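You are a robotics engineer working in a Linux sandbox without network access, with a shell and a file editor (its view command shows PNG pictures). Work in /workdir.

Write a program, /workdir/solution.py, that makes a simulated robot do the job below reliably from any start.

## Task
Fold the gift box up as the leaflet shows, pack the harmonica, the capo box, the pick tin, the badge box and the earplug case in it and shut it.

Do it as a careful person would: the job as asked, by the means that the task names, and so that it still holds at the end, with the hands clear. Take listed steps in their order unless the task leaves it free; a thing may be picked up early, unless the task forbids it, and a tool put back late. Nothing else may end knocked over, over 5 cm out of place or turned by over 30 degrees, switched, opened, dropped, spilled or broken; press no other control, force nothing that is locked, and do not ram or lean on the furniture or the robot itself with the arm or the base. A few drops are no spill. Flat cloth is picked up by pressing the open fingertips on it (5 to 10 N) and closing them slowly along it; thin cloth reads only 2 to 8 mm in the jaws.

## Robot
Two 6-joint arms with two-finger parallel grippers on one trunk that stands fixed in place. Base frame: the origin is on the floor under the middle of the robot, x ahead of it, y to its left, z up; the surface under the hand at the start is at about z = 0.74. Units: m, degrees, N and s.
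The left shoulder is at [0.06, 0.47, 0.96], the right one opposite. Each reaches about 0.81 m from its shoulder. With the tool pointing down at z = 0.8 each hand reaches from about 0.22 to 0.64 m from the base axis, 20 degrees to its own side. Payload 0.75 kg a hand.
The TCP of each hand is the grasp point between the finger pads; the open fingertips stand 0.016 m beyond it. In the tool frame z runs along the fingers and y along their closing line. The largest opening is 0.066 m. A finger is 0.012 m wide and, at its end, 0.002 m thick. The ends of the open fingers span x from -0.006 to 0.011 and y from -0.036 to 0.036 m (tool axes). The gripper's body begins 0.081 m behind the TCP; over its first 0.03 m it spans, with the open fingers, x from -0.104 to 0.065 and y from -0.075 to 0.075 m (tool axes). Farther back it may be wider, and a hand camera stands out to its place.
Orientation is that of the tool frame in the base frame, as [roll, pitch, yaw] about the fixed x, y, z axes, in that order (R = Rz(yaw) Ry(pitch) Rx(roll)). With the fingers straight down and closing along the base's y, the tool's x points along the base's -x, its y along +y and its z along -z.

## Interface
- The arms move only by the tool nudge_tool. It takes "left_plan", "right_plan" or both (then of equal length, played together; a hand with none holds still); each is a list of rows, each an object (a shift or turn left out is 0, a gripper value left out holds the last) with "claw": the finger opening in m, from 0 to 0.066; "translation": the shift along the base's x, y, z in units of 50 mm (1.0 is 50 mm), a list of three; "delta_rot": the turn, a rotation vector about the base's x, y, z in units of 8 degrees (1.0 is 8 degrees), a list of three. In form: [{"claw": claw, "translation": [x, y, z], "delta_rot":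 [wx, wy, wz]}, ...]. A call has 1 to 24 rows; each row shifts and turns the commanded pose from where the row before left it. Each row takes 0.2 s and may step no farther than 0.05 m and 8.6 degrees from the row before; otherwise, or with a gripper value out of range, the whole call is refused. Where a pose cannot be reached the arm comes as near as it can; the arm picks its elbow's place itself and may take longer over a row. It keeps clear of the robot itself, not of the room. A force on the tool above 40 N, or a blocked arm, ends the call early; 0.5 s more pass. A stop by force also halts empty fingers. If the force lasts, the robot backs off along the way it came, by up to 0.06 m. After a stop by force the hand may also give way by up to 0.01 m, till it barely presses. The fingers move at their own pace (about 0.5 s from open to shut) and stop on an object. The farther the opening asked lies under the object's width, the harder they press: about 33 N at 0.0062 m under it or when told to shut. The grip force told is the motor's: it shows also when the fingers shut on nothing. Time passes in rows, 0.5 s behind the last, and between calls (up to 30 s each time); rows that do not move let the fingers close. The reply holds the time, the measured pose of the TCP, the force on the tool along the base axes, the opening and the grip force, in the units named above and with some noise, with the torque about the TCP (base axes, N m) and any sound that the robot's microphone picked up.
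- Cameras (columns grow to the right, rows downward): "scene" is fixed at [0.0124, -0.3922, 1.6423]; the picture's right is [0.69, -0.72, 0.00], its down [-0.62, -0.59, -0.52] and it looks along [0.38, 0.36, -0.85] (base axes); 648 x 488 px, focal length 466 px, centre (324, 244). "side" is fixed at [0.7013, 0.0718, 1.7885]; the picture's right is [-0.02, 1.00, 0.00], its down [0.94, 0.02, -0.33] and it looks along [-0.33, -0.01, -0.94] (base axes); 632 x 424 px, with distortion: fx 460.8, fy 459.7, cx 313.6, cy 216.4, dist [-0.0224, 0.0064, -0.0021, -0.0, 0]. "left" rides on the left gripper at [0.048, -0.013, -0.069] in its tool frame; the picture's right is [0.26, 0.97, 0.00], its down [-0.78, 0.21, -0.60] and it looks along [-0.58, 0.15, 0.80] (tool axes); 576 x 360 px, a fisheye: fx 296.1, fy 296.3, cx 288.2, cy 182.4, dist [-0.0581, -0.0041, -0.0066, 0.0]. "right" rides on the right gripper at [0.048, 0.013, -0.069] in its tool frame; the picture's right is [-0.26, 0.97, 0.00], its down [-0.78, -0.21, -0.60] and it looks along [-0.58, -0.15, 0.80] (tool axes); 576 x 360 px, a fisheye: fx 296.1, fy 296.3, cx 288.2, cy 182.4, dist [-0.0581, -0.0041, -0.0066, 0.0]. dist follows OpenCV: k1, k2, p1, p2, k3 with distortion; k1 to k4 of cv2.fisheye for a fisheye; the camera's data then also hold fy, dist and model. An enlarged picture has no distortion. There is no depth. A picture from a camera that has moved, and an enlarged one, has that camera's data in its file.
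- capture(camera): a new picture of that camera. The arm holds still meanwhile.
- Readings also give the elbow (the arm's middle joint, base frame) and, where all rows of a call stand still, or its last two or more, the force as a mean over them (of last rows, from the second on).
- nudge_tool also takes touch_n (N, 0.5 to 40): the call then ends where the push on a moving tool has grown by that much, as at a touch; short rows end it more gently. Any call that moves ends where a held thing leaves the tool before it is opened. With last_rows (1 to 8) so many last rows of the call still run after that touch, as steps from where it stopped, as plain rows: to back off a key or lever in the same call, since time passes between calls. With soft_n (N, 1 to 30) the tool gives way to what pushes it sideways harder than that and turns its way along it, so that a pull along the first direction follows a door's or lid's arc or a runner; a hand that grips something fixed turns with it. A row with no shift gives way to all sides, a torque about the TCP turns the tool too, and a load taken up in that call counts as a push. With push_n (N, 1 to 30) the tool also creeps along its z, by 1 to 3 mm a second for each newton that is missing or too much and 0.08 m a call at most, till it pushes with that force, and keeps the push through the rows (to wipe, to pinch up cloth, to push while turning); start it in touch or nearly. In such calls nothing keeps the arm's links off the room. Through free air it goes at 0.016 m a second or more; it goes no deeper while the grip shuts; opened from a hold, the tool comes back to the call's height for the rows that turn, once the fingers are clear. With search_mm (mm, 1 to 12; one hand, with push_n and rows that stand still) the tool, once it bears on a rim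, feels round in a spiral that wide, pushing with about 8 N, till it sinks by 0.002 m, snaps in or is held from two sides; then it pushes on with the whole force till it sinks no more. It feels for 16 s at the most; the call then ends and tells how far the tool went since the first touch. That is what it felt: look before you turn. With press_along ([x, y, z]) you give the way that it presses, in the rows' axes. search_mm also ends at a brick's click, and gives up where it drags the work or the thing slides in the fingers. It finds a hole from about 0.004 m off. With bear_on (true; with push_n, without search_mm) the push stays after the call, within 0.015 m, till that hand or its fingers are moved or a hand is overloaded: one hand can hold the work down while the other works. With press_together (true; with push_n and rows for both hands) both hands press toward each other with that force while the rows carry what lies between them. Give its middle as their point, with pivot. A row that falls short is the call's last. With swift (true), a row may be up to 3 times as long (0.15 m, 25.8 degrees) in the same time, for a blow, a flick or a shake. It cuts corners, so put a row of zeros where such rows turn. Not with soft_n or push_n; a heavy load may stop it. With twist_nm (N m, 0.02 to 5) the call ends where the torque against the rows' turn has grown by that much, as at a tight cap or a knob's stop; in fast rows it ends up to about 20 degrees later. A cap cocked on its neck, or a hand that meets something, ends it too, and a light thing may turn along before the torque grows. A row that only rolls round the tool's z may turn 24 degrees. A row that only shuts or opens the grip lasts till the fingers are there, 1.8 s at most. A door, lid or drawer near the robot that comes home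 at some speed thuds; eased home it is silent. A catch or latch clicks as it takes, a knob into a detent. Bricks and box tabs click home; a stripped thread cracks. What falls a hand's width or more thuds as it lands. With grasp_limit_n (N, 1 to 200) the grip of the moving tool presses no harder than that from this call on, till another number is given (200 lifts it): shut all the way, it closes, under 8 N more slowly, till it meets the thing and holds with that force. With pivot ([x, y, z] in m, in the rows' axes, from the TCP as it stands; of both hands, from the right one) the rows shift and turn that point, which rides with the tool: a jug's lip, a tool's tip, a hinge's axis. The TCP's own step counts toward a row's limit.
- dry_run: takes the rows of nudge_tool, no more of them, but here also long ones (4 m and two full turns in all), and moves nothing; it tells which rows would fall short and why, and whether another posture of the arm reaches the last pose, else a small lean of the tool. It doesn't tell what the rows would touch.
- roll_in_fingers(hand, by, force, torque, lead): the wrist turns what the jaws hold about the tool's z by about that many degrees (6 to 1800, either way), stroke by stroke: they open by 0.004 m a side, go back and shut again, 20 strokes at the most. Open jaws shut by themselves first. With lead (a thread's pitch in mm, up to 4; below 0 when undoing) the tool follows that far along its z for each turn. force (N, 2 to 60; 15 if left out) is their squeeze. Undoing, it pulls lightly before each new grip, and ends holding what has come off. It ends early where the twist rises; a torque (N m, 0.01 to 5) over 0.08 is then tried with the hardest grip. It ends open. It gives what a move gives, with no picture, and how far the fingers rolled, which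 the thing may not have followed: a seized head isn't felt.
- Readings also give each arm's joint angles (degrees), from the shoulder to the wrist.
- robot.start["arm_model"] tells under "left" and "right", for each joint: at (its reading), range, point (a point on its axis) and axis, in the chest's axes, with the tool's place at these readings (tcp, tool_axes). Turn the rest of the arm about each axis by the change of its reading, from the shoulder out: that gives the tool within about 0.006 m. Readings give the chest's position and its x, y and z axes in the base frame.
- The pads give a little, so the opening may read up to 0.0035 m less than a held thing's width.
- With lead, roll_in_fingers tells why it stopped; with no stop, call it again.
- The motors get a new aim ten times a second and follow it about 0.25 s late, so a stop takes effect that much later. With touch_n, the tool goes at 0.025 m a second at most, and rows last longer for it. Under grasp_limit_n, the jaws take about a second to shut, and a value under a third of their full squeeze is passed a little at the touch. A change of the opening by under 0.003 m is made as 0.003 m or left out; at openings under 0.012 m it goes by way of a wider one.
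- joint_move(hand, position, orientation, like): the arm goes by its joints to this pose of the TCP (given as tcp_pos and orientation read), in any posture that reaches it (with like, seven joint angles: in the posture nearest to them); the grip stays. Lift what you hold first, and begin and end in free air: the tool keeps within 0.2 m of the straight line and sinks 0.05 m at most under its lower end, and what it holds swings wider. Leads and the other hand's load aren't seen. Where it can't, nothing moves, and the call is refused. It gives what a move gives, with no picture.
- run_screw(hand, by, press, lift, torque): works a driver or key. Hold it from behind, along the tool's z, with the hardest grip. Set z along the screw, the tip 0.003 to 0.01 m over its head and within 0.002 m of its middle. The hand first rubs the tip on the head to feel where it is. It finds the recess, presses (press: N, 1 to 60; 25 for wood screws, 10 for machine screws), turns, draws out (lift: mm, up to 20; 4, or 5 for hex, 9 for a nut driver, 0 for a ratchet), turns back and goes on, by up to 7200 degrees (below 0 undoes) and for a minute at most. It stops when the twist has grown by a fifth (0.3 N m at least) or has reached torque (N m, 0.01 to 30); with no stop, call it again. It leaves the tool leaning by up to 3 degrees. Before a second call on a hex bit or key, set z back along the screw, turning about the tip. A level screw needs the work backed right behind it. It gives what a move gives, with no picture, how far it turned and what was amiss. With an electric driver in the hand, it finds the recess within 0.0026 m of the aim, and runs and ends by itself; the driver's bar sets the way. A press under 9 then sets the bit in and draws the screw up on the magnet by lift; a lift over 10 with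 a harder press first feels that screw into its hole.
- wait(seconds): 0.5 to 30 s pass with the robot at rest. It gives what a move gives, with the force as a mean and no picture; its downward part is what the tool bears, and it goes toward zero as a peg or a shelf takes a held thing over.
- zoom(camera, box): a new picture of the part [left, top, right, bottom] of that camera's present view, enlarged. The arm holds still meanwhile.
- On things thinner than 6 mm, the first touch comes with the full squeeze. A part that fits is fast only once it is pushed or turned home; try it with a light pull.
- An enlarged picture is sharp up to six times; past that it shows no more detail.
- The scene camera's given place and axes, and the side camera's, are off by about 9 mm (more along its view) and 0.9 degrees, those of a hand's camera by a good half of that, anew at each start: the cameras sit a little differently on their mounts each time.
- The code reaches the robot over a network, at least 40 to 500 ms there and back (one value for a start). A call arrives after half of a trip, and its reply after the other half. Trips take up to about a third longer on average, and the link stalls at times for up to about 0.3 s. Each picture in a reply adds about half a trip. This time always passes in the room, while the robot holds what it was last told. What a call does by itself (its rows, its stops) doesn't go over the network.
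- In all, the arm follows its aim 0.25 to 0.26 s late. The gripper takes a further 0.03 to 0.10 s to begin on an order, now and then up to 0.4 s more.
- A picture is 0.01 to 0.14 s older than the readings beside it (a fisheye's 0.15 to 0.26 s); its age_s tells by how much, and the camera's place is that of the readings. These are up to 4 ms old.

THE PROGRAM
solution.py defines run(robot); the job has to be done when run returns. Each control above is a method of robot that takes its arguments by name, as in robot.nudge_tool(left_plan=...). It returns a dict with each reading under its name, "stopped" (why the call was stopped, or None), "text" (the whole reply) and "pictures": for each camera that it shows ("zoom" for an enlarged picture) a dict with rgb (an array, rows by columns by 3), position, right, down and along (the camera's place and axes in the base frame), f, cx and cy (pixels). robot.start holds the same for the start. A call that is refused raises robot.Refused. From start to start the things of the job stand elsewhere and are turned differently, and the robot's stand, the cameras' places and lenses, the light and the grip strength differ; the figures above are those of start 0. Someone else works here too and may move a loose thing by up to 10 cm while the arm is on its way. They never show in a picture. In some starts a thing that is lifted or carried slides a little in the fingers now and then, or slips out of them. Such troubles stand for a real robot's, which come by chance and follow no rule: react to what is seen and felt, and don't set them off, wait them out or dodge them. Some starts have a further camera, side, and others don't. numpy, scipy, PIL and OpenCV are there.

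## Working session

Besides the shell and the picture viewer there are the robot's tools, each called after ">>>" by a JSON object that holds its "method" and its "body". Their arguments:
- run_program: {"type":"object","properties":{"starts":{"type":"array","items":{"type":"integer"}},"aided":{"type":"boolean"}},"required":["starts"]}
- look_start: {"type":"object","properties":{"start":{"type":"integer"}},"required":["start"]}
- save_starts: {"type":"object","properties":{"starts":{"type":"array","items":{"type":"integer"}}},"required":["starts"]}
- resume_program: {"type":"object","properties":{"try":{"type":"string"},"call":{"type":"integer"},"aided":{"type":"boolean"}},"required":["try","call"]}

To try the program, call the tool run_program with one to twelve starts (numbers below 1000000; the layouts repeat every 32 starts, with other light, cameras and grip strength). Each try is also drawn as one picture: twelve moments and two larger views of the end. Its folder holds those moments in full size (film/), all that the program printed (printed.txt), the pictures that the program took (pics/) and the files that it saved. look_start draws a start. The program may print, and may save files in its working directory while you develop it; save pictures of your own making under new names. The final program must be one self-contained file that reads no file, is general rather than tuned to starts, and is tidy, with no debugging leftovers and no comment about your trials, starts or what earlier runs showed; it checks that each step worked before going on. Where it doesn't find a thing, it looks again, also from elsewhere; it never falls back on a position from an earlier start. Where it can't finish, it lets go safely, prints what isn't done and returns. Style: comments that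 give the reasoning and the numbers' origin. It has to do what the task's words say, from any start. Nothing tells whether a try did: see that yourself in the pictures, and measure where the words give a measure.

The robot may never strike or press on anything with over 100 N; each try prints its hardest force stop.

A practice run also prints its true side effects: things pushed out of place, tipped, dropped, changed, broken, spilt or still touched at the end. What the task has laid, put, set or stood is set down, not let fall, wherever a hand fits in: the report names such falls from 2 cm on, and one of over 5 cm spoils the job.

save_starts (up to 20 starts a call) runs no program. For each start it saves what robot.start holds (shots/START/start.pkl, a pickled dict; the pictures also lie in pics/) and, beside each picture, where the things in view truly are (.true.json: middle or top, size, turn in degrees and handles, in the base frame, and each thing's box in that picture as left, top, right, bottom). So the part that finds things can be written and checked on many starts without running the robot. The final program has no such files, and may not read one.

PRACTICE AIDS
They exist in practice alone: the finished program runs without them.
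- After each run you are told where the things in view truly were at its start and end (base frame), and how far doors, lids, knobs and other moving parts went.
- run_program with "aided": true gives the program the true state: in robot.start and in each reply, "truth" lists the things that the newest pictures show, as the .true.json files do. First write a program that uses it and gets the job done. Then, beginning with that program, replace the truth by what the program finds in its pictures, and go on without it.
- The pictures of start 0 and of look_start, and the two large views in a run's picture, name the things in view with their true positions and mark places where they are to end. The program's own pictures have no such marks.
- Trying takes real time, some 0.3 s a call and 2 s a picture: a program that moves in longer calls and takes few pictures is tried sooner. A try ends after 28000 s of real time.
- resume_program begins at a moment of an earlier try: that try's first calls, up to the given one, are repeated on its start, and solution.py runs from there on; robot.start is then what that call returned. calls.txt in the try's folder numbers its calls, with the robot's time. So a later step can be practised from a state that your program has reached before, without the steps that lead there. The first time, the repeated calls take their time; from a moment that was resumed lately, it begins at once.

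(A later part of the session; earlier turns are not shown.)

>>> {"method": "run_program", "body": {"starts": [223,212,5010], "aided": false}}

```text
start 223: the program ran to its end; ended at 2005 s after 898 calls; force stops 1, the hardest at 40 N; side effects: none; picture: runs/088_start223/film.png
truly, at the start (base frame, m): gift box middle [0.467, -0.041, 0.741], turned 10.0 degrees; harmonica middle [0.667, -0.312, 0.75], turned -120.0 degrees; gift box inside top [0.466, -0.039, 0.743], turned 10.0 degrees; capo box middle [0.568, -0.341, 0.75], turned 63.0 degrees; pick tin middle [0.388, -0.323, 0.749], turned -87.0 degrees; badge box middle [0.418, 0.356, 0.749], turned 161.0 degrees; earplug case middle [0.672, 0.319, 0.75], turned 12.0 degrees; gift box left front ear middle [0.363, -0.163, 0.741], turned to -0.0 degrees (shut 90.0, open 0.0); gift box left side middle [0.345, -0.062, 0.741], turned to 0.0 degrees (shut 90.0, open 0.0); gift box left lid wing middle [0.32, 0.141, 0.741], turned to 0.0 degrees (shut 90.0, open 0.0); gift box front wall middle [0.485, -0.142, 0.741], turned to -0.0 degrees (shut 90.0, open 0.0); gift box wall top middle [0.49, -0.172, 0.741], turned to -0.0 degrees (shut 90.0, open 0.0); gift box left back ear middle [0.327, 0.039, 0.741], turned to 0.0 degrees (shut 90.0, open 0.0); gift box lid middle [0.431, 0.158, 0.741], turned to 0.0 degrees (shut 90.0, open 0.0); gift box inner wall middle [0.495, -0.201, 0.741], turned to -0.0 degrees (shut 90.0, open 0.0); gift box lid flap middle [0.415, 0.25, 0.741], turned to 0.0 degrees (shut 90.0, open 0.0)
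truly, at the end (base frame, m): gift box middle [0.38, -0.011, 0.741], turned 1.0 degrees; harmonica middle [0.358, 0.038, 0.753], turned 176.0 degrees; gift box inside top [0.38, -0.009, 0.743], turned 1.0 degrees; capo box middle [0.349, -0.001, 0.753], turned -1.0 degrees; pick tin middle [0.425, -0.035, 0.752], turned -179.0 degrees; badge box middle [0.358, -0.053, 0.752], turned -177.0 degrees; earplug case middle [0.436, 0.023, 0.753], turned 37.0 degrees; gift box wall top middle [0.381, -0.084, 0.795], turned to 90.5 degrees (shut 90.0, open 0.0); gift box left front ear middle [0.314, -0.085, 0.768], turned to 89.6 degrees (shut 90.0, open 0.0); gift box front wall middle [0.381, -0.088, 0.768], turned to 89.5 degrees (shut 90.0, open 0.0); gift box left back ear middle [0.311, 0.062, 0.768], turned to 89.5 degrees (shut 90.0, open 0.0); gift box inner wall middle [0.381, -0.08, 0.768], turned to 88.7 degrees (shut 90.0, open 0.0); gift box lid flap middle [0.381, -0.076, 0.772], turned to 87.3 degrees (shut 90.0, open 0.0); gift box back wall middle [0.379, 0.067, 0.768], turned to 87.6 degrees (shut 90.0, open 0.0); gift box right front ear middle [0.448, -0.083, 0.768], turned to 89.6 degrees (shut 90.0, open 0.0); gift box right back ear middle [0.446, 0.064, 0.768], turned to 89.5 degrees (shut 90.0, open 0.0)
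truly, parts that move: gift box left front ear turns from 90 (shut) to 0 (open) degrees: -0 at the start, -62.7 to 144.6 on the way, 89.6 at the end; gift box left side turns from 90 (shut) to 0 (open) degrees: 0 at the start, 0 to 157.6 on the way, 89.4 at the end; gift box left lid wing turns from 90 (shut) to 0 (open) degrees: 0 at the start, 0 to 158.4 on the way, 89.8 at the end; gift box front wall turns from 90 (shut) to 0 (open) degrees: -0 at the start, -0.1 to 90.6 on the way, 89.5 at the end; gift box wall top turns from 90 (shut) to 0 (open) degrees: -0 at the start, -0.1 to 93.7 on the way, 90.5 at the end; gift box left back ear turns from 90 (shut) to 0 (open) degrees: 0 at the start, -63.1 to 140.7 on the way, 89.5 at the end; gift box lid turns from 90 (shut) to 0 (open) degrees: 0 at the start, -0.7 to 92.4 on the way, 92.4 at the end; gift box inner wall turns from 90 (shut) to 0 (open) degrees: -0 at the start, -0 to 129.7 on the way, 88.7 at the end
raise the far side: stopped in row 6 (right hand): the force on the tool passed its limit at 40 N (the readings are from after the stop); the commanded pose is now the measured one
raise the far side: not done yet
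raise the near wing: not done yet
slide the box: not done yet
The box is folded, packed and shut.

start 212: the program ran to its end; ended at 1798 s after 889 calls; force stops 0; side effects: none; picture: runs/088_start212/film.png
truly, at the start (base frame, m): gift box middle [0.398, -0.081, 0.741], turned 169.0 degrees; harmonica middle [0.535, -0.384, 0.75], turned -123.0 degrees; gift box inside top [0.397, -0.083, 0.743], turned 169.0 degrees; capo box middle [0.502, -0.543, 0.75], turned -59.0 degrees; pick tin middle [0.335, -0.491, 0.749], turned 43.0 degrees; badge box middle [0.404, 0.256, 0.749], turned -165.0 degrees; earplug case middle [0.442, 0.389, 0.75], turned -57.0 degrees; gift box front wall middle [0.418, 0.02, 0.741], turned to -0.0 degrees (shut 90.0, open 0.0); gift box right front ear middle [0.297, 0.044, 0.741], turned to -0.0 degrees (shut 90.0, open 0.0); gift box wall top middle [0.424, 0.049, 0.741], turned to -0.0 degrees (shut 90.0, open 0.0); gift box right side middle [0.277, -0.057, 0.741], turned to 0.0 degrees (shut 90.0, open 0.0); gift box lid middle [0.358, -0.278, 0.741], turned to 0.0 degrees (shut 90.0, open 0.0); gift box inner wall middle [0.43, 0.078, 0.741], turned to -0.0 degrees (shut 90.0, open 0.0); gift box lid flap middle [0.339, -0.37, 0.741], turned to 0.0 degrees (shut 90.0, open 0.0); gift box left lid wing middle [0.467, -0.304, 0.741], turned to 0.0 degrees (shut 90.0, open 0.0); gift box right lid wing middle [0.247, -0.259, 0.741], turned to 0.0 degrees (shut 90.0, open 0.0)
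truly, at the end (base frame, m): gift box middle [0.375, 0.016, 0.741], turned -179.0 degrees; harmonica middle [0.348, -0.032, 0.753], turned -178.0 degrees; gift box inside top [0.375, 0.015, 0.743], turned -179.0 degrees; capo box middle [0.342, 0.004, 0.753], turned 1.0 degrees; pick tin middle [0.42, 0.044, 0.752], turned 2.0 degrees; earplug case middle [0.436, -0.017, 0.753], turned -103.0 degrees; gift box wall top middle [0.374, 0.09, 0.794], turned to 90.7 degrees (shut 90.0, open 0.0); gift box right front ear middle [0.307, 0.088, 0.768], turned to 89.6 degrees (shut 90.0, open 0.0); gift box front wall middle [0.374, 0.093, 0.768], turned to 89.5 degrees (shut 90.0, open 0.0); gift box inner wall middle [0.374, 0.086, 0.768], turned to 88.6 degrees (shut 90.0, open 0.0); gift box lid flap middle [0.374, 0.082, 0.772], turned to 87.3 degrees (shut 90.0, open 0.0); gift box right back ear middle [0.309, -0.058, 0.768], turned to 89.4 degrees (shut 90.0, open 0.0); gift box left front ear middle [0.441, 0.091, 0.768], turned to 89.6 degrees (shut 90.0, open 0.0); gift box back wall middle [0.377, -0.061, 0.768], turned to 87.6 degrees (shut 90.0, open 0.0); gift box right side middle [0.279, 0.015, 0.768], turned to 89.3 degrees (shut 90.0, open 0.0); gift box right lid wing middle [0.283, 0.011, 0.774], turned to 89.4 degrees (shut 90.0, open 0.0)
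truly, parts that move: gift box front wall turns from 90 (shut) to 0 (open) degrees: -0 at the start, -0.1 to 90.6 on the way, 89.5 at the end; gift box right front ear turns from 90 (shut) to 0 (open) degrees: -0 at the start, -55.5 to 143.2 on the way, 89.6 at the end; gift box wall top turns from 90 (shut) to 0 (open) degrees: -0 at the start, -0.4 to 93.8 on the way, 90.7 at the end; gift box right side turns from 90 (shut) to 0 (open) degrees: 0 at the start, 0 to 155.3 on the way, 89.3 at the end; gift box lid turns from 90 (shut) to 0 (open) degrees: 0 at the start, -0.4 to 92.4 on the way, 92.4 at the end; gift box inner wall turns from 90 (shut) to 0 (open) degrees: -0 at the start, -0 to 126.6 on the way, 88.6 at the end; gift box lid flap turns from 90 (shut) to 0 (open) degrees: 0 at the start, 0 to 126.8 on the way, 87.3 at the end; gift box left lid wing turns from 90 (shut) to 0 (open) degrees: 0 at the start, 0 to 160.6 on the way, 95.4 at the end
slide the box: not done yet
raise the far side: not done yet
The box is folded, packed and shut.

start 5010: the program ran to its end; ended at 2060 s after 917 calls; force stops 0; side effects: none; picture: runs/088_start5010/film.png
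truly, at the start (base frame, m): gift box middle [0.376, -0.088, 0.741], turned 19.0 degrees; harmonica middle [0.59, -0.317, 0.75], turned -15.0 degrees; gift box inside top [0.375, -0.086, 0.743], turned 19.0 degrees; capo box middle [0.485, -0.391, 0.75], turned -85.0 degrees; pick tin middle [0.363, -0.396, 0.749], turned 58.0 degrees; badge box middle [0.323, 0.286, 0.749], turned 31.0 degrees; earplug case middle [0.518, 0.291, 0.75], turned -108.0 degrees; gift box back wall middle [0.342, 0.01, 0.741], turned to -0.0 degrees (shut 90.0, open 0.0); gift box inner wall middle [0.429, -0.242, 0.741], turned to -0.0 degrees (shut 90.0, open 0.0); gift box lid middle [0.31, 0.102, 0.741], turned to -0.0 degrees (shut 90.0, open 0.0); gift box wall top middle [0.42, -0.214, 0.741], turned to -0.0 degrees (shut 90.0, open 0.0); gift box front wall middle [0.41, -0.186, 0.741], turned to -0.0 degrees (shut 90.0, open 0.0); gift box right back ear middle [0.459, 0.049, 0.741], turned to 0.0 degrees (shut 90.0, open 0.0); gift box right lid wing middle [0.415, 0.142, 0.741], turned to 0.0 degrees (shut 90.0, open 0.0); gift box left back ear middle [0.226, -0.031, 0.741], turned to 0.0 degrees (shut 90.0, open 0.0); gift box left lid wing middle [0.203, 0.069, 0.741], turned to 0.0 degrees (shut 90.0, open 0.0)
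truly, at the end (base frame, m): gift box middle [0.37, -0.013, 0.741], turned 2.0 degrees; harmonica middle [0.345, 0.033, 0.753], turned 3.0 degrees; gift box inside top [0.37, -0.012, 0.743], turned 2.0 degrees; capo box middle [0.334, 0.0, 0.753], turned 2.0 degrees; pick tin middle [0.418, -0.037, 0.752], turned -179.0 degrees; badge box middle [0.338, -0.052, 0.752], turned -178.0 degrees; earplug case middle [0.425, 0.018, 0.753], turned 170.0 degrees; gift box wall top middle [0.372, -0.087, 0.795], turned to 87.4 degrees (shut 90.0, open 0.0); gift box left front ear middle [0.305, -0.089, 0.768], turned to 89.6 degrees (shut 90.0, open 0.0); gift box front wall middle [0.373, -0.09, 0.768], turned to 89.5 degrees (shut 90.0, open 0.0); gift box inner wall middle [0.372, -0.083, 0.769], turned to 91.8 degrees (shut 90.0, open 0.0); gift box lid flap middle [0.372, -0.078, 0.772], turned to 87.3 degrees (shut 90.0, open 0.0); gift box left back ear middle [0.301, 0.058, 0.768], turned to 89.5 degrees (shut 90.0, open 0.0); gift box back wall middle [0.368, 0.064, 0.768], turned to 87.6 degrees (shut 90.0, open 0.0); gift box right front ear middle [0.44, -0.085, 0.768], turned to 89.6 degrees (shut 90.0, open 0.0); gift box left side middle [0.274, -0.016, 0.768], turned to 89.3 degrees (shut 90.0, open 0.0)
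truly, parts that move: gift box back wall turns from 90 (shut) to 0 (open) degrees: -0 at the start, -2.1 to 90.6 on the way, 87.6 at the end; gift box inner wall turns from 90 (shut) to 0 (open) degrees: -0 at the start, -0 to 125.8 on the way, 91.8 at the end; gift box lid turns from 90 (shut) to 0 (open) degrees: -0 at the start, -0.8 to 92.4 on the way, 92.4 at the end; gift box wall top turns from 90 (shut) to 0 (open) degrees: -0 at the start, -1.3 to 92.3 on the way, 87.4 at the end; gift box front wall turns from 90 (shut) to 0 (open) degrees: -0 at the start, -0.1 to 90.5 on the way, 89.5 at the end; gift box right back ear turns from 90 (shut) to 0 (open) degrees: 0 at the start, -56.7 to 154.1 on the way, 85.8 at the end; gift box right lid wing turns from 90 (shut) to 0 (open) degrees: 0 at the start, 0 to 160.3 on the way, 95.3 at the end; gift box left back ear turns from 90 (shut) to 0 (open) degrees: 0 at the start, -59.5 to 137.1 on the way, 89.5 at the end
The box is folded, packed and shut.
```

```bash
cd /workdir && md5sum solution.py && cp solution.py tmp/solution_088.py && rm -rf tmp/src_088 && cp -r src tmp/src_088 && grep -c "development hook" solution.py; ls runs | tail -4
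```

```text
ec1bc608f9651bc8536fac90af27b12b  solution.py
0
082_start223
088_start212
088_start223
088_start5010
```

>>> {"method": "run_program", "body": {"starts": [224,225,226,227,228,229,230,231,232,233,234,235], "aided": false}}

```text
start 224: the program ran to its end; ended at 2044 s after 900 calls; force stops 0; side effects: none; picture: runs/089_start224/film.png
truly, at the start (base frame, m): gift box middle [0.485, -0.011, 0.741], turned -7.0 degrees; harmonica middle [0.46, -0.323, 0.75], turned -115.0 degrees; gift box inside top [0.485, -0.009, 0.743], turned -7.0 degrees; capo box middle [0.684, -0.29, 0.75], turned 118.0 degrees; pick tin middle [0.339, -0.344, 0.749], turned 112.0 degrees; badge box middle [0.353, 0.388, 0.749], turned -152.0 degrees; earplug case middle [0.531, 0.378, 0.75], turned -108.0 degrees; gift box left back ear middle [0.375, 0.106, 0.741], turned to 0.0 degrees (shut 90.0, open 0.0); gift box left side middle [0.363, 0.004, 0.741], turned to 0.0 degrees (shut 90.0, open 0.0); gift box left lid wing middle [0.399, 0.205, 0.741], turned to 0.0 degrees (shut 90.0, open 0.0); gift box back wall middle [0.498, 0.091, 0.741], turned to -0.0 degrees (shut 90.0, open 0.0); gift box lid middle [0.51, 0.189, 0.741], turned to 0.0 degrees (shut 90.0, open 0.0); gift box left front ear middle [0.351, -0.098, 0.741], turned to -0.0 degrees (shut 90.0, open 0.0); gift box inner wall middle [0.465, -0.173, 0.741], turned to -0.0 degrees (shut 90.0, open 0.0); gift box wall top middle [0.469, -0.143, 0.741], turned to -0.0 degrees (shut 90.0, open 0.0); gift box front wall middle [0.473, -0.114, 0.741], turned to -0.0 degrees (shut 90.0, open 0.0)
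truly, at the end (base frame, m): gift box middle [0.371, -0.014, 0.741], turned 1.0 degrees; harmonica middle [0.342, 0.034, 0.753], turned -179.0 degrees; gift box inside top [0.371, -0.013, 0.743], turned 1.0 degrees; capo box middle [0.335, -0.003, 0.753], turned 173.0 degrees; pick tin middle [0.416, -0.037, 0.752], turned -1.0 degrees; badge box middle [0.339, -0.053, 0.752], turned 1.0 degrees; earplug case middle [0.427, 0.013, 0.753], turned -136.0 degrees; gift box wall top middle [0.373, -0.088, 0.795], turned to 87.5 degrees (shut 90.0, open 0.0); gift box left front ear middle [0.305, -0.089, 0.768], turned to 89.6 degrees (shut 90.0, open 0.0); gift box front wall middle [0.373, -0.091, 0.768], turned to 89.5 degrees (shut 90.0, open 0.0); gift box inner wall middle [0.373, -0.084, 0.769], turned to 91.7 degrees (shut 90.0, open 0.0); gift box lid flap middle [0.372, -0.079, 0.773], turned to 87.5 degrees (shut 90.0, open 0.0); gift box left back ear middle [0.303, 0.058, 0.768], turned to 89.4 degrees (shut 90.0, open 0.0); gift box back wall middle [0.37, 0.063, 0.768], turned to 87.6 degrees (shut 90.0, open 0.0); gift box right front ear middle [0.44, -0.087, 0.768], turned to 89.6 degrees (shut 90.0, open 0.0); gift box right back ear middle [0.438, 0.06, 0.768], turned to 89.5 degrees (shut 90.0, open 0.0)
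truly, parts that move: gift box left back ear turns from 90 (shut) to 0 (open) degrees: 0 at the start, -61.6 to 139.8 on the way, 89.4 at the end; gift box left side turns from 90 (shut) to 0 (open) degrees: 0 at the start, 0 to 157.1 on the way, 89.3 at the end; gift box left lid wing turns from 90 (shut) to 0 (open) degrees: 0 at the start, 0 to 157 on the way, 89 at the end; gift box back wall turns from 90 (shut) to 0 (open) degrees: -0 at the start, -2.2 to 90.6 on the way, 87.6 at the end; gift box lid turns from 90 (shut) to 0 (open) degrees: 0 at the start, -1.5 to 92.2 on the way, 92.2 at the end; gift box left front ear turns from 90 (shut) to 0 (open) degrees: -0 at the start, -61.3 to 143.8 on the way, 89.6 at the end; gift box inner wall turns from 90 (shut) to 0 (open) degrees: -0 at the start, -0 to 127.8 on the way, 91.7 at the end; gift box wall top turns from 90 (shut) to 0 (open) degrees: -0 at the start, -2.5 to 91 on the way, 87.5 at the end
raise the far wing: not done yet
The box is folded, packed and shut.

start 225: the program ran to its end; ended at 1966 s after 943 calls; force stops 0; side effects: none; picture: runs/089_start225/film.png
truly, at the start (base frame, m): gift box middle [0.45, -0.063, 0.741], turned 24.0 degrees; harmonica middle [0.62, -0.464, 0.75], turned 49.0 degrees; gift box inside top [0.449, -0.061, 0.743], turned 24.0 degrees; capo box middle [0.476, -0.323, 0.75], turned -115.0 degrees; pick tin middle [0.358, -0.316, 0.749], turned -62.0 degrees; badge box middle [0.475, 0.312, 0.749], turned 176.0 degrees; earplug case middle [0.435, 0.468, 0.75], turned 111.0 degrees; gift box lid middle [0.368, 0.121, 0.741], turned to -0.0 degrees (shut 90.0, open 0.0); gift box left lid wing middle [0.264, 0.079, 0.741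], turned to 0.0 degrees (shut 90.0, open 0.0); gift box back wall middle [0.408, 0.032, 0.741], turned to -0.0 degrees (shut 90.0, open 0.0); gift box lid flap middle [0.331, 0.207, 0.741], turned to 0.0 degrees (shut 90.0, open 0.0); gift box left back ear middle [0.296, -0.019, 0.741], turned to 0.0 degrees (shut 90.0, open 0.0); gift box left front ear middle [0.379, -0.206, 0.741], turned to -0.0 degrees (shut 90.0, open 0.0); gift box right lid wing middle [0.47, 0.17, 0.741], turned to 0.0 degrees (shut 90.0, open 0.0); gift box left side middle [0.337, -0.113, 0.741], turned to 0.0 degrees (shut 90.0, open 0.0); gift box right back ear middle [0.521, 0.081, 0.741], turned to 0.0 degrees (shut 90.0, open 0.0)
truly, at the end (base frame, m): gift box middle [0.383, 0.013, 0.741], turned 5.0 degrees; harmonica middle [0.353, 0.057, 0.753], turned 5.0 degrees; gift box inside top [0.383, 0.014, 0.743], turned 5.0 degrees; capo box middle [0.35, 0.018, 0.753], turned -175.0 degrees; pick tin middle [0.432, -0.012, 0.752], turned -177.0 degrees; badge box middle [0.361, -0.03, 0.752], turned -173.0 degrees; earplug case middle [0.434, 0.04, 0.753], turned 2.0 degrees; gift box left back ear middle [0.309, 0.079, 0.768], turned to 89.5 degrees (shut 90.0, open 0.0); gift box back wall middle [0.376, 0.09, 0.768], turned to 87.6 degrees (shut 90.0, open 0.0); gift box left front ear middle [0.323, -0.067, 0.768], turned to 89.6 degrees (shut 90.0, open 0.0); gift box wall top middle [0.39, -0.06, 0.795], turned to 90.0 degrees (shut 90.0, open 0.0); gift box front wall middle [0.39, -0.064, 0.768], turned to 89.5 degrees (shut 90.0, open 0.0); gift box right back ear middle [0.443, 0.092, 0.768], turned to 89.5 degrees (shut 90.0, open 0.0); gift box inner wall middle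 [0.39, -0.057, 0.768], turned to 89.2 degrees (shut 90.0, open 0.0); gift box lid flap middle [0.389, -0.052, 0.772], turned to 87.3 degrees (shut 90.0, open 0.0); gift box lid middle [0.382, 0.02, 0.794], turned to 92.4 degrees (shut 90.0, open 0.0)
truly, parts that move: gift box lid turns from 90 (shut) to 0 (open) degrees: -0 at the start, -0.9 to 92.4 on the way, 92.4 at the end; gift box left lid wing turns from 90 (shut) to 0 (open) degrees: 0 at the start, 0 to 157.9 on the way, 89.5 at the end; gift box back wall turns from 90 (shut) to 0 (open) degrees: -0 at the start, -1.6 to 90.6 on the way, 87.6 at the end; gift box lid flap turns from 90 (shut) to 0 (open) degrees: 0 at the start, 0 to 127.9 on the way, 87.3 at the end; gift box left back ear turns from 90 (shut) to 0 (open) degrees: 0 at the start, -66.1 to 138.3 on the way, 89.5 at the end; gift box left front ear turns from 90 (shut) to 0 (open) degrees: -0 at the start, -65.8 to 142.9 on the way, 89.6 at the end; gift box right lid wing turns from 90 (shut) to 0 (open) degrees: 0 at the start, 0 to 157.5 on the way, 93.5 at the end; gift box left side turns from 90 (shut) to 0 (open) degrees: 0 at the start, 0 to 158.5 on the way, 89.3 at the end
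raise the near side: not done yet
slide the box: not done yet
The box is folded, packed and shut.

start 226: the program ran to its end; ended at 1887 s after 898 calls; force stops 0; side effects: none; picture: runs/089_start226/film.png
truly, at the start (base frame, m): gift box middle [0.372, -0.03, 0.741], turned 25.0 degrees; harmonica middle [0.628, -0.292, 0.75], turned -75.0 degrees; gift box inside top [0.371, -0.028, 0.743], turned 25.0 degrees; capo box middle [0.336, -0.299, 0.75], turned -93.0 degrees; pick tin middle [0.318, -0.403, 0.749], turned 120.0 degrees; badge box middle [0.341, 0.422, 0.749], turned 123.0 degrees; earplug case middle [0.528, 0.417, 0.75], turned -37.0 degrees; gift box inner wall middle [0.441, -0.177, 0.741], turned to -0.0 degrees (shut 90.0, open 0.0); gift box wall top middle [0.429, -0.15, 0.741], turned to -0.0 degrees (shut 90.0, open 0.0); gift box left front ear middle [0.305, -0.175, 0.741], turned to -0.0 degrees (shut 90.0, open 0.0); gift box front wall middle [0.416, -0.123, 0.741], turned to -0.0 degrees (shut 90.0, open 0.0); gift box back wall middle [0.328, 0.063, 0.741], turned to -0.0 degrees (shut 90.0, open 0.0); gift box lid middle [0.286, 0.152, 0.741], turned to -0.0 degrees (shut 90.0, open 0.0); gift box right back ear middle [0.439, 0.115, 0.741], turned to 0.0 degrees (shut 90.0, open 0.0); gift box right lid wing middle [0.386, 0.203, 0.741], turned to 0.0 degrees (shut 90.0, open 0.0); gift box left side middle [0.261, -0.083, 0.741], turned to 0.0 degrees (shut 90.0, open 0.0)
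truly, at the end (base frame, m): gift box middle [0.375, -0.015, 0.741], turned 2.0 degrees; harmonica middle [0.345, 0.032, 0.753], turned 1.0 degrees; gift box inside top [0.375, -0.014, 0.743], turned 2.0 degrees; capo box middle [0.338, 0.0, 0.753], turned -179.0 degrees; pick tin middle [0.423, -0.038, 0.752], turned 1.0 degrees; badge box middle [0.346, -0.051, 0.752], turned 0.0 degrees; earplug case middle [0.43, 0.017, 0.753], turned -148.0 degrees; gift box left front ear middle [0.31, -0.091, 0.768], turned to 89.6 degrees (shut 90.0, open 0.0); gift box wall top middle [0.378, -0.089, 0.795], turned to 90.0 degrees (shut 90.0, open 0.0); gift box front wall middle [0.378, -0.092, 0.768], turned to 89.5 degrees (shut 90.0, open 0.0); gift box inner wall middle [0.378, -0.085, 0.768], turned to 89.2 degrees (shut 90.0, open 0.0); gift box lid flap middle [0.378, -0.08, 0.772], turned to 87.4 degrees (shut 90.0, open 0.0); gift box left back ear middle [0.305, 0.056, 0.768], turned to 89.4 degrees (shut 90.0, open 0.0); gift box right front ear middle [0.445, -0.086, 0.768], turned to 89.6 degrees (shut 90.0, open 0.0); gift box back wall middle [0.373, 0.062, 0.768], turned to 87.6 degrees (shut 90.0, open 0.0); gift box left side middle [0.278, -0.019, 0.768], turned to 89.3 degrees (shut 90.0, open 0.0)
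truly, parts that move: gift box inner wall turns from 90 (shut) to 0 (open) degrees: -0 at the start, -0 to 126.2 on the way, 89.2 at the end; gift box wall top turns from 90 (shut) to 0 (open) degrees: -0 at the start, -0.8 to 93.8 on the way, 90 at the end; gift box left front ear turns from 90 (shut) to 0 (open) degrees: -0 at the start, -63.3 to 144.1 on the way, 89.6 at the end; gift box front wall turns from 90 (shut) to 0 (open) degrees: -0 at the start, -0.1 to 90.6 on the way, 89.5 at the end; gift box back wall turns from 90 (shut) to 0 (open) degrees: -0 at the start, -1.8 to 90.6 on the way, 87.6 at the end; gift box lid turns from 90 (shut) to 0 (open) degrees: -0 at the start, -0.5 to 92.3 on the way, 92.3 at the end; gift box right back ear turns from 90 (shut) to 0 (open) degrees: 0 at the start, -74 to 157.8 on the way, 86.1 at the end; gift box right lid wing turns from 90 (shut) to 0 (open) degrees: 0 at the start, 0 to 162.5 on the way, 96.6 at the end
raise the flap: not done yet
slide the box: not done yet
The box is folded, packed and shut.

start 227: the program ran to its end; ended at 2047 s after 1078 calls; force stops 2, the hardest at 48 N; side effects: none; picture: runs/089_start227/film.png
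truly, at the start (base frame, m): gift box middle [0.484, -0.029, 0.741], turned 18.0 degrees; harmonica middle [0.495, -0.302, 0.75], turned -55.0 degrees; gift box inside top [0.483, -0.028, 0.743], turned 18.0 degrees; capo box middle [0.398, -0.418, 0.75], turned 22.0 degrees; pick tin middle [0.613, -0.351, 0.749], turned 100.0 degrees; badge box middle [0.614, 0.228, 0.749], turned 72.0 degrees; earplug case middle [0.506, 0.372, 0.75], turned 63.0 degrees; gift box left lid wing middle [0.314, 0.13, 0.741], turned to 0.0 degrees (shut 90.0, open 0.0); gift box left back ear middle [0.335, 0.03, 0.741], turned to 0.0 degrees (shut 90.0, open 0.0); gift box lid middle [0.421, 0.162, 0.741], turned to 0.0 degrees (shut 90.0, open 0.0); gift box back wall middle [0.452, 0.069, 0.741], turned to -0.0 degrees (shut 90.0, open 0.0); gift box lid flap middle [0.392, 0.251, 0.741], turned to 0.0 degrees (shut 90.0, open 0.0); gift box left side middle [0.367, -0.068, 0.741], turned to 0.0 degrees (shut 90.0, open 0.0); gift box right lid wing middle [0.527, 0.2, 0.741], turned to 0.0 degrees (shut 90.0, open 0.0); gift box left front ear middle [0.399, -0.165, 0.741], turned to -0.0 degrees (shut 90.0, open 0.0); gift box right back ear middle [0.569, 0.107, 0.741], turned to 0.0 degrees (shut 90.0, open 0.0)
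truly, at the end (base frame, m): gift box middle [0.302, 0.012, 0.741], turned -124.0 degrees; harmonica middle [0.335, 0.439, 0.75], turned 179.0 degrees; gift box inside top [0.303, 0.011, 0.743], turned -124.0 degrees; capo box middle [0.395, -0.439, 0.75], turned 0.0 degrees; pick tin middle [0.613, -0.351, 0.749], turned 100.0 degrees; badge box middle [0.414, 0.358, 0.749], turned -1.0 degrees; earplug case middle [0.506, 0.372, 0.75], turned 63.0 degrees; gift box left front ear middle [0.278, 0.109, 0.768], turned to 89.6 degrees (shut 90.0, open 0.0); gift box left side middle [0.355, 0.092, 0.768], turned to 89.2 degrees (shut 90.0, open 0.0); gift box right lid wing middle [0.395, -0.159, 0.829], turned to 94.2 degrees (shut 90.0, open 0.0); gift box wall top middle [0.24, 0.053, 0.795], turned to 90.4 degrees (shut 90.0, open 0.0); gift box front wall middle [0.238, 0.054, 0.768], turned to 89.5 degrees (shut 90.0, open 0.0); gift box lid flap middle [0.497, -0.118, 0.87], turned to 72.2 degrees (shut 90.0, open 0.0); gift box inner wall middle [0.244, 0.05, 0.768], turned to 88.8 degrees (shut 90.0, open 0.0); gift box left back ear middle [0.402, 0.026, 0.768], turned to 85.6 degrees (shut 90.0, open 0.0); gift box right back ear middle [0.324, -0.084, 0.768], turned to 91.8 degrees (shut 90.0, open 0.0)
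truly, parts that move: gift box left lid wing turns from 90 (shut) to 0 (open) degrees: 0 at the start, 0 to 158.2 on the way, 89.9 at the end; gift box left back ear turns from 90 (shut) to 0 (open) degrees: 0 at the start, -71.3 to 143.4 on the way, 85.6 at the end; gift box lid turns from 90 (shut) to 0 (open) degrees: 0 at the start, -1.7 to 11.2 on the way, -1.6 at the end; gift box back wall turns from 90 (shut) to 0 (open) degrees: -0 at the start, -2.2 to 90.7 on the way, 34.4 at the end; gift box lid flap turns from 90 (shut) to 0 (open) degrees: 0 at the start, 0 to 128.7 on the way, 72.2 at the end; gift box left side turns from 90 (shut) to 0 (open) degrees: 0 at the start, 0 to 160.2 on the way, 89.2 at the end; gift box right lid wing turns from 90 (shut) to 0 (open) degrees: 0 at the start, 0 to 158.1 on the way, 94.2 at the end; gift box left front ear turns from 90 (shut) to 0 (open) degrees: -0 at the start, -71 to 142.5 on the way, 89.6 at the end
raise the near side: stopped in row 2 (right hand): the force on the tool passed its limit at 40 N (the readings are from after the stop); the commanded pose is now the measured one
raise the near side: not done yet
raise the far side: not done yet
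raise the near wing: not done yet
raise the near wing: not done yet
slide the box: not done yet
move the harmonica: stopped in row 2 (left hand): the force on the tool passed its limit at 48 N (the readings are from after the stop); the commanded pose is now the measured one
move the harmonica: stopped in row 5 (left hand): the held thing left the tool; the commanded pose is now the measured one
Stopped: could not move the harmonica. Not done: pack the harmonica; pack the capo box; pack the pick tin; pack the badge box; pack the earplug case; shut the box.

start 228: the program ran to its end; ended at 1929 s after 924 calls; force stops 1, the hardest at 40 N; side effects: none; picture: runs/089_start228/film.png
truly, at the start (base frame, m): gift box middle [0.378, -0.128, 0.741], turned -26.0 degrees; harmonica middle [0.536, -0.409, 0.75], turned -62.0 degrees; gift box inside top [0.379, -0.127, 0.743], turned -26.0 degrees; capo box middle [0.42, -0.363, 0.75], turned -171.0 degrees; pick tin middle [0.428, -0.488, 0.749], turned -144.0 degrees; badge box middle [0.562, 0.281, 0.749], turned -132.0 degrees; earplug case middle [0.4, 0.393, 0.75], turned -12.0 degrees; gift box left lid wing middle [0.366, 0.105, 0.741], turned to 0.0 degrees (shut 90.0, open 0.0); gift box left back ear middle [0.312, 0.017, 0.741], turned to 0.0 degrees (shut 90.0, open 0.0); gift box lid middle [0.465, 0.053, 0.741], turned to 0.0 degrees (shut 90.0, open 0.0); gift box back wall middle [0.423, -0.035, 0.741], turned to -0.0 degrees (shut 90.0, open 0.0); gift box left side middle [0.267, -0.075, 0.741], turned to 0.0 degrees (shut 90.0, open 0.0); gift box right front ear middle [0.445, -0.274, 0.741], turned to -0.0 degrees (shut 90.0, open 0.0); gift box lid flap middle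 [0.506, 0.137, 0.741], turned to 0.0 degrees (shut 90.0, open 0.0); gift box inner wall middle [0.308, -0.275, 0.741], turned to -0.0 degrees (shut 90.0, open 0.0); gift box right lid wing middle [0.568, 0.008, 0.741], turned to 0.0 degrees (shut 90.0, open 0.0)
truly, at the end (base frame, m): gift box middle [0.379, -0.014, 0.741], turned 2.0 degrees; harmonica middle [0.351, 0.034, 0.753], turned -179.0 degrees; gift box inside top [0.379, -0.012, 0.743], turned 2.0 degrees; capo box middle [0.345, 0.0, 0.753], turned -180.0 degrees; pick tin middle [0.429, -0.04, 0.752], turned -179.0 degrees; badge box middle [0.353, -0.053, 0.752], turned -178.0 degrees; earplug case middle [0.433, 0.024, 0.753], turned -109.0 degrees; gift box wall top middle [0.381, -0.087, 0.795], turned to 83.4 degrees (shut 90.0, open 0.0); gift box left front ear middle [0.313, -0.089, 0.768], turned to 89.6 degrees (shut 90.0, open 0.0); gift box front wall middle [0.381, -0.091, 0.768], turned to 89.5 degrees (shut 90.0, open 0.0); gift box inner wall middle [0.381, -0.084, 0.769], turned to 95.8 degrees (shut 90.0, open 0.0); gift box lid flap middle [0.381, -0.079, 0.773], turned to 87.5 degrees (shut 90.0, open 0.0); gift box left back ear middle [0.309, 0.058, 0.768], turned to 89.4 degrees (shut 90.0, open 0.0); gift box back wall middle [0.377, 0.064, 0.768], turned to 87.6 degrees (shut 90.0, open 0.0); gift box right front ear middle [0.448, -0.085, 0.768], turned to 89.6 degrees (shut 90.0, open 0.0); gift box right back ear middle [0.444, 0.061, 0.768], turned to 89.5 degrees (shut 90.0, open 0.0)
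truly, parts that move: gift box left lid wing turns from 90 (shut) to 0 (open) degrees: 0 at the start, 0 to 158.6 on the way, 89.8 at the end; gift box left back ear turns from 90 (shut) to 0 (open) degrees: 0 at the start, -37.7 to 138.2 on the way, 89.4 at the end; gift box lid turns from 90 (shut) to 0 (open) degrees: 0 at the start, -0.6 to 92.3 on the way, 92.3 at the end; gift box back wall turns from 90 (shut) to 0 (open) degrees: -0 at the start, -2.1 to 90.5 on the way, 87.6 at the end; gift box left side turns from 90 (shut) to 0 (open) degrees: 0 at the start, 0 to 150.4 on the way, 89.3 at the end; gift box right front ear turns from 90 (shut) to 0 (open) degrees: -0 at the start, -71.5 to 144.2 on the way, 89.6 at the end; gift box lid flap turns from 90 (shut) to 0 (open) degrees: 0 at the start, 0 to 127.7 on the way, 87.5 at the end; gift box inner wall turns from 90 (shut) to 0 (open) degrees: -0 at the start, -0 to 125.2 on the way, 95.8 at the end
raise the inner: stopped in row 9 (right hand): the held thing left the tool; the commanded pose is now the measured one
raise the far wing: not done yet
raise the flap: not done yet
slide the box: not done yet
move the harmonica: the harmonica is not between the fingers
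The box is folded, packed and shut.

start 229: the program ran to its end; ended at 2091 s after 879 calls; force stops 0; side effects: none; picture: runs/089_start229/film.png
truly, at the start (base frame, m): gift box middle [0.384, -0.014, 0.741], turned -16.0 degrees; harmonica middle [0.455, -0.48, 0.75], turned -107.0 degrees; gift box inside top [0.384, -0.012, 0.743], turned -16.0 degrees; capo box middle [0.234, -0.354, 0.75], turned 21.0 degrees; pick tin middle [0.454, -0.331, 0.749], turned 71.0 degrees; badge box middle [0.254, 0.323, 0.749], turned -8.0 degrees; earplug case middle [0.374, 0.481, 0.75], turned -135.0 degrees; gift box left back ear middle [0.294, 0.119, 0.741], turned to 0.0 degrees (shut 90.0, open 0.0); gift box back wall middle [0.413, 0.085, 0.741], turned to -0.0 degrees (shut 90.0, open 0.0); gift box inner wall middle [0.339, -0.17, 0.741], turned to -0.0 degrees (shut 90.0, open 0.0); gift box wall top middle [0.347, -0.142, 0.741], turned to -0.0 degrees (shut 90.0, open 0.0); gift box left side middle [0.266, 0.02, 0.741], turned to 0.0 degrees (shut 90.0, open 0.0); gift box left lid wing middle [0.333, 0.214, 0.741], turned to 0.0 degrees (shut 90.0, open 0.0); gift box front wall middle [0.355, -0.113, 0.741], turned to -0.0 degrees (shut 90.0, open 0.0); gift box lid middle [0.44, 0.18, 0.741], turned to 0.0 degrees (shut 90.0, open 0.0); gift box right front ear middle [0.474, -0.146, 0.741], turned to -0.0 degrees (shut 90.0, open 0.0)
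truly, at the end (base frame, m): gift box middle [0.379, -0.015, 0.741], turned 3.0 degrees; harmonica middle [0.348, 0.032, 0.753], turned -179.0 degrees; gift box inside top [0.378, -0.013, 0.743], turned 3.0 degrees; capo box middle [0.339, 0.0, 0.753], turned -179.0 degrees; pick tin middle [0.426, -0.038, 0.752], turned 3.0 degrees; badge box middle [0.353, -0.05, 0.752], turned -179.0 degrees; earplug case middle [0.432, 0.023, 0.753], turned 120.0 degrees; gift box left front ear middle [0.316, -0.092, 0.768], turned to 89.6 degrees (shut 90.0, open 0.0); gift box wall top middle [0.383, -0.088, 0.795], turned to 88.7 degrees (shut 90.0, open 0.0); gift box front wall middle [0.383, -0.092, 0.768], turned to 89.5 degrees (shut 90.0, open 0.0); gift box inner wall middle [0.383, -0.084, 0.769], turned to 90.5 degrees (shut 90.0, open 0.0); gift box lid flap middle [0.382, -0.08, 0.772], turned to 87.3 degrees (shut 90.0, open 0.0); gift box left back ear middle [0.307, 0.054, 0.768], turned to 89.4 degrees (shut 90.0, open 0.0); gift box back wall middle [0.374, 0.063, 0.768], turned to 87.6 degrees (shut 90.0, open 0.0); gift box right front ear middle [0.45, -0.084, 0.768], turned to 89.6 degrees (shut 90.0, open 0.0); gift box left side middle [0.282, -0.021, 0.768], turned to 89.3 degrees (shut 90.0, open 0.0)
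truly, parts that move: gift box left back ear turns from 90 (shut) to 0 (open) degrees: 0 at the start, -58.5 to 137.5 on the way, 89.4 at the end; gift box back wall turns from 90 (shut) to 0 (open) degrees: -0 at the start, -2.2 to 90.7 on the way, 87.6 at the end; gift box inner wall turns from 90 (shut) to 0 (open) degrees: -0 at the start, -0 to 129.5 on the way, 90.5 at the end; gift box wall top turns from 90 (shut) to 0 (open) degrees: -0 at the start, -1.8 to 93.9 on the way, 88.7 at the end; gift box left side turns from 90 (shut) to 0 (open) degrees: 0 at the start, 0 to 156.1 on the way, 89.3 at the end; gift box left lid wing turns from 90 (shut) to 0 (open) degrees: 0 at the start, 0 to 157.5 on the way, 88.7 at the end; gift box front wall turns from 90 (shut) to 0 (open) degrees: -0 at the start, -0.1 to 90.6 on the way, 89.5 at the end; gift box lid turns from 90 (shut) to 0 (open) degrees: 0 at the start, -1.1 to 92.4 on the way, 92.4 at the end
The box is folded, packed and shut.

start 230: the program ran to its end; ended at 1922 s after 920 calls; force stops 0; side effects: none; picture: runs/089_start230/film.png
truly, at the start (base frame, m): gift box middle [0.451, -0.048, 0.741], turned 21.0 degrees; harmonica middle [0.626, -0.407, 0.75], turned 75.0 degrees; gift box inside top [0.451, -0.046, 0.743], turned 21.0 degrees; capo box middle [0.347, -0.434, 0.75], turned -167.0 degrees; pick tin middle [0.377, -0.326, 0.749], turned 72.0 degrees; badge box middle [0.484, 0.384, 0.749], turned 90.0 degrees; earplug case middle [0.369, 0.432, 0.75], turned 124.0 degrees; gift box left front ear middle [0.373, -0.187, 0.741], turned to -0.0 degrees (shut 90.0, open 0.0); gift box left side middle [0.336, -0.091, 0.741], turned to 0.0 degrees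 (shut 90.0, open 0.0); gift box front wall middle [0.488, -0.144, 0.741], turned to -0.0 degrees (shut 90.0, open 0.0); gift box wall top middle [0.498, -0.172, 0.741], turned to -0.0 degrees (shut 90.0, open 0.0); gift box inner wall middle [0.509, -0.2, 0.741], turned to -0.0 degrees (shut 90.0, open 0.0); gift box left back ear middle [0.3, 0.005, 0.741], turned to 0.0 degrees (shut 90.0, open 0.0); gift box left lid wing middle [0.274, 0.104, 0.741], turned to 0.0 degrees (shut 90.0, open 0.0); gift box lid middle [0.38, 0.141, 0.741], turned to 0.0 degrees (shut 90.0, open 0.0); gift box back wall middle [0.415, 0.049, 0.741], turned to -0.0 degrees (shut 90.0, open 0.0)
truly, at the end (base frame, m): gift box middle [0.38, -0.02, 0.741], turned 0.0 degrees; harmonica middle [0.353, 0.027, 0.753], turned 0.0 degrees; gift box inside top [0.38, -0.018, 0.743], turned 0.0 degrees; capo box middle [0.343, -0.008, 0.753], turned 179.0 degrees; pick tin middle [0.427, -0.046, 0.752], turned -180.0 degrees; badge box middle [0.355, -0.06, 0.752], turned 1.0 degrees; earplug case middle [0.435, 0.016, 0.753], turned 12.0 degrees; gift box wall top middle [0.38, -0.094, 0.795], turned to 87.3 degrees (shut 90.0, open 0.0); gift box left front ear middle [0.313, -0.094, 0.768], turned to 89.6 degrees (shut 90.0, open 0.0); gift box front wall middle [0.38, -0.097, 0.768], turned to 89.5 degrees (shut 90.0, open 0.0); gift box inner wall middle [0.38, -0.09, 0.769], turned to 91.9 degrees (shut 90.0, open 0.0); gift box lid flap middle [0.38, -0.085, 0.772], turned to 87.3 degrees (shut 90.0, open 0.0); gift box left back ear middle [0.312, 0.053, 0.768], turned to 89.4 degrees (shut 90.0, open 0.0); gift box back wall middle [0.38, 0.058, 0.768], turned to 87.6 degrees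 (shut 90.0, open 0.0); gift box right front ear middle [0.448, -0.093, 0.768], turned to 89.6 degrees (shut 90.0, open 0.0); gift box left side middle [0.283, -0.02, 0.768], turned to 89.3 degrees (shut 90.0, open 0.0)
truly, parts that move: gift box left front ear turns from 90 (shut) to 0 (open) degrees: -0 at the start, -55.5 to 144.9 on the way, 89.6 at the end; gift box left side turns from 90 (shut) to 0 (open) degrees: 0 at the start, 0 to 155.3 on the way, 89.3 at the end; gift box front wall turns from 90 (shut) to 0 (open) degrees: -0 at the start, -0.1 to 90.6 on the way, 89.5 at the end; gift box wall top turns from 90 (shut) to 0 (open) degrees: -0 at the start, -2.3 to 93.8 on the way, 87.3 at the end; gift box inner wall turns from 90 (shut) to 0 (open) degrees: -0 at the start, -0 to 128.9 on the way, 91.9 at the end; gift box left back ear turns from 90 (shut) to 0 (open) degrees: 0 at the start, -55.8 to 137 on the way, 89.4 at the end; gift box left lid wing turns from 90 (shut) to 0 (open) degrees: 0 at the start, 0 to 158.6 on the way, 89 at the end; gift box lid turns from 90 (shut) to 0 (open) degrees: 0 at the start, -1.1 to 92.5 on the way, 92.5 at the end
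raise the far side: not done yet
move the harmonica: the harmonica is not between the fingers
The box is folded, packed and shut.

start 231: the program ran to its end; ended at 1953 s after 940 calls; force stops 1, the hardest at 40 N; side effects: none; picture: runs/089_start231/film.png
truly, at the start (base frame, m): gift box middle [0.367, -0.089, 0.741], turned -17.0 degrees; harmonica middle [0.474, -0.416, 0.75], turned 119.0 degrees; gift box inside top [0.367, -0.087, 0.743], turned -17.0 degrees; capo box middle [0.341, -0.36, 0.75], turned -19.0 degrees; pick tin middle [0.627, -0.383, 0.749], turned 133.0 degrees; badge box middle [0.399, 0.448, 0.749], turned 153.0 degrees; earplug case middle [0.513, 0.296, 0.75], turned -176.0 degrees; gift box left lid wing middle [0.32, 0.14, 0.741], turned to 0.0 degrees (shut 90.0, open 0.0); gift box lid middle [0.426, 0.103, 0.741], turned to 0.0 degrees (shut 90.0, open 0.0); gift box left back ear middle [0.28, 0.046, 0.741], turned to 0.0 degrees (shut 90.0, open 0.0); gift box back wall middle [0.397, 0.01, 0.741], turned to -0.0 degrees (shut 90.0, open 0.0); gift box right front ear middle [0.453, -0.223, 0.741], turned to -0.0 degrees (shut 90.0, open 0.0); gift box inner wall middle [0.318, -0.244, 0.741], turned to -0.0 degrees (shut 90.0, open 0.0); gift box lid flap middle [0.454, 0.193, 0.741], turned to 0.0 degrees (shut 90.0, open 0.0); gift box wall top middle [0.327, -0.216, 0.741], turned to -0.0 degrees (shut 90.0, open 0.0); gift box front wall middle [0.336, -0.187, 0.741], turned to -0.0 degrees (shut 90.0, open 0.0)
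truly, at the end (base frame, m): gift box middle [0.381, -0.017, 0.741], turned 0.0 degrees; harmonica middle [0.355, 0.03, 0.753], turned -180.0 degrees; gift box inside top [0.381, -0.015, 0.743], turned 0.0 degrees; capo box middle [0.347, -0.01, 0.753], turned -1.0 degrees; pick tin middle [0.43, -0.044, 0.752], turned 180.0 degrees; badge box middle [0.354, -0.058, 0.752], turned 0.0 degrees; earplug case middle [0.435, 0.017, 0.753], turned 145.0 degrees; gift box wall top middle [0.381, -0.09, 0.795], turned to 81.2 degrees (shut 90.0, open 0.0); gift box left front ear middle [0.314, -0.09, 0.768], turned to 89.6 degrees (shut 90.0, open 0.0); gift box front wall middle [0.381, -0.094, 0.768], turned to 89.5 degrees (shut 90.0, open 0.0); gift box inner wall middle [0.381, -0.087, 0.769], turned to 97.9 degrees (shut 90.0, open 0.0); gift box lid flap middle [0.381, -0.082, 0.773], turned to 87.6 degrees (shut 90.0, open 0.0); gift box left back ear middle [0.314, 0.057, 0.768], turned to 89.4 degrees (shut 90.0, open 0.0); gift box back wall middle [0.381, 0.061, 0.768], turned to 87.6 degrees (shut 90.0, open 0.0); gift box right front ear middle [0.449, -0.09, 0.768], turned to 89.6 degrees (shut 90.0, open 0.0); gift box left side middle [0.284, -0.017, 0.768], turned to 89.3 degrees (shut 90.0, open 0.0)
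truly, parts that move: gift box left lid wing turns from 90 (shut) to 0 (open) degrees: 0 at the start, 0 to 158 on the way, 89.6 at the end; gift box lid turns from 90 (shut) to 0 (open) degrees: 0 at the start, -0.6 to 92.1 on the way, 92.1 at the end; gift box left back ear turns from 90 (shut) to 0 (open) degrees: 0 at the start, -68 to 139.9 on the way, 89.4 at the end; gift box back wall turns from 90 (shut) to 0 (open) degrees: -0 at the start, -1.6 to 90.5 on the way, 87.6 at the end; gift box right front ear turns from 90 (shut) to 0 (open) degrees: -0 at the start, -73.6 to 144.4 on the way, 89.6 at the end; gift box inner wall turns from 90 (shut) to 0 (open) degrees: -0 at the start, -0 to 127.5 on the way, 97.9 at the end; gift box lid flap turns from 90 (shut) to 0 (open) degrees: 0 at the start, 0 to 129.2 on the way, 87.6 at the end; gift box wall top turns from 90 (shut) to 0 (open) degrees: -0 at the start, -0.3 to 83.3 on the way, 81.2 at the end
lock the front wall: a pose is out of reach
lock the front wall: not done yet
lock the front wall: stopped in row 8 (left hand): the force on the tool passed its limit at 40 N (the readings are from after the stop); the commanded pose is now the measured one
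raise the far wing: not done yet
The box is folded, packed and shut.

start 232: the program ran to its end; ended at 1938 s after 900 calls; force stops 0; side effects: none; picture: runs/089_start232/film.png
truly, at the start (base frame, m): gift box middle [0.459, -0.139, 0.741], turned 30.0 degrees; harmonica middle [0.661, -0.405, 0.75], turned 68.0 degrees; gift box inside top [0.458, -0.137, 0.743], turned 30.0 degrees; capo box middle [0.552, -0.407, 0.75], turned 35.0 degrees; pick tin middle [0.343, -0.353, 0.749], turned 11.0 degrees; badge box middle [0.419, 0.289, 0.749], turned 66.0 degrees; earplug case middle [0.572, 0.325, 0.75], turned -9.0 degrees; gift box lid middle [0.36, 0.036, 0.741], turned to -0.0 degrees (shut 90.0, open 0.0); gift box lid flap middle [0.313, 0.118, 0.741], turned to 0.0 degrees (shut 90.0, open 0.0); gift box back wall middle [0.408, -0.049, 0.741], turned to -0.0 degrees (shut 90.0, open 0.0); gift box left lid wing middle [0.26, -0.016, 0.741], turned to 0.0 degrees (shut 90.0, open 0.0); gift box right lid wing middle [0.456, 0.095, 0.741], turned to 0.0 degrees (shut 90.0, open 0.0); gift box left front ear middle [0.402, -0.289, 0.741], turned to -0.0 degrees (shut 90.0, open 0.0); gift box left back ear middle [0.301, -0.11, 0.741], turned to 0.0 degrees (shut 90.0, open 0.0); gift box right back ear middle [0.515, 0.011, 0.741], turned to 0.0 degrees (shut 90.0, open 0.0); gift box front wall middle [0.51, -0.229, 0.741], turned to -0.0 degrees (shut 90.0, open 0.0)
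truly, at the end (base frame, m): gift box middle [0.382, -0.007, 0.741], turned 0.0 degrees; harmonica middle [0.357, 0.038, 0.753], turned -3.0 degrees; gift box inside top [0.382, -0.005, 0.743], turned 0.0 degrees; capo box middle [0.351, 0.006, 0.753], turned -1.0 degrees; pick tin middle [0.432, -0.034, 0.752], turned 180.0 degrees; badge box middle [0.355, -0.048, 0.752], turned -1.0 degrees; earplug case middle [0.438, 0.023, 0.753], turned -72.0 degrees; gift box wall top middle [0.382, -0.08, 0.795], turned to 89.9 degrees (shut 90.0, open 0.0); gift box left front ear middle [0.314, -0.08, 0.768], turned to 89.6 degrees (shut 90.0, open 0.0); gift box front wall middle [0.382, -0.084, 0.768], turned to 89.5 degrees (shut 90.0, open 0.0); gift box left back ear middle [0.316, 0.067, 0.768], turned to 89.5 degrees (shut 90.0, open 0.0); gift box inner wall middle [0.382, -0.076, 0.768], turned to 89.4 degrees (shut 90.0, open 0.0); gift box lid flap middle [0.382, -0.072, 0.772], turned to 87.3 degrees (shut 90.0, open 0.0); gift box back wall middle [0.383, 0.071, 0.768], turned to 87.6 degrees (shut 90.0, open 0.0); gift box right front ear middle [0.449, -0.081, 0.768], turned to 89.6 degrees (shut 90.0, open 0.0); gift box right back ear middle [0.45, 0.066, 0.768], turned to 89.5 degrees (shut 90.0, open 0.0)
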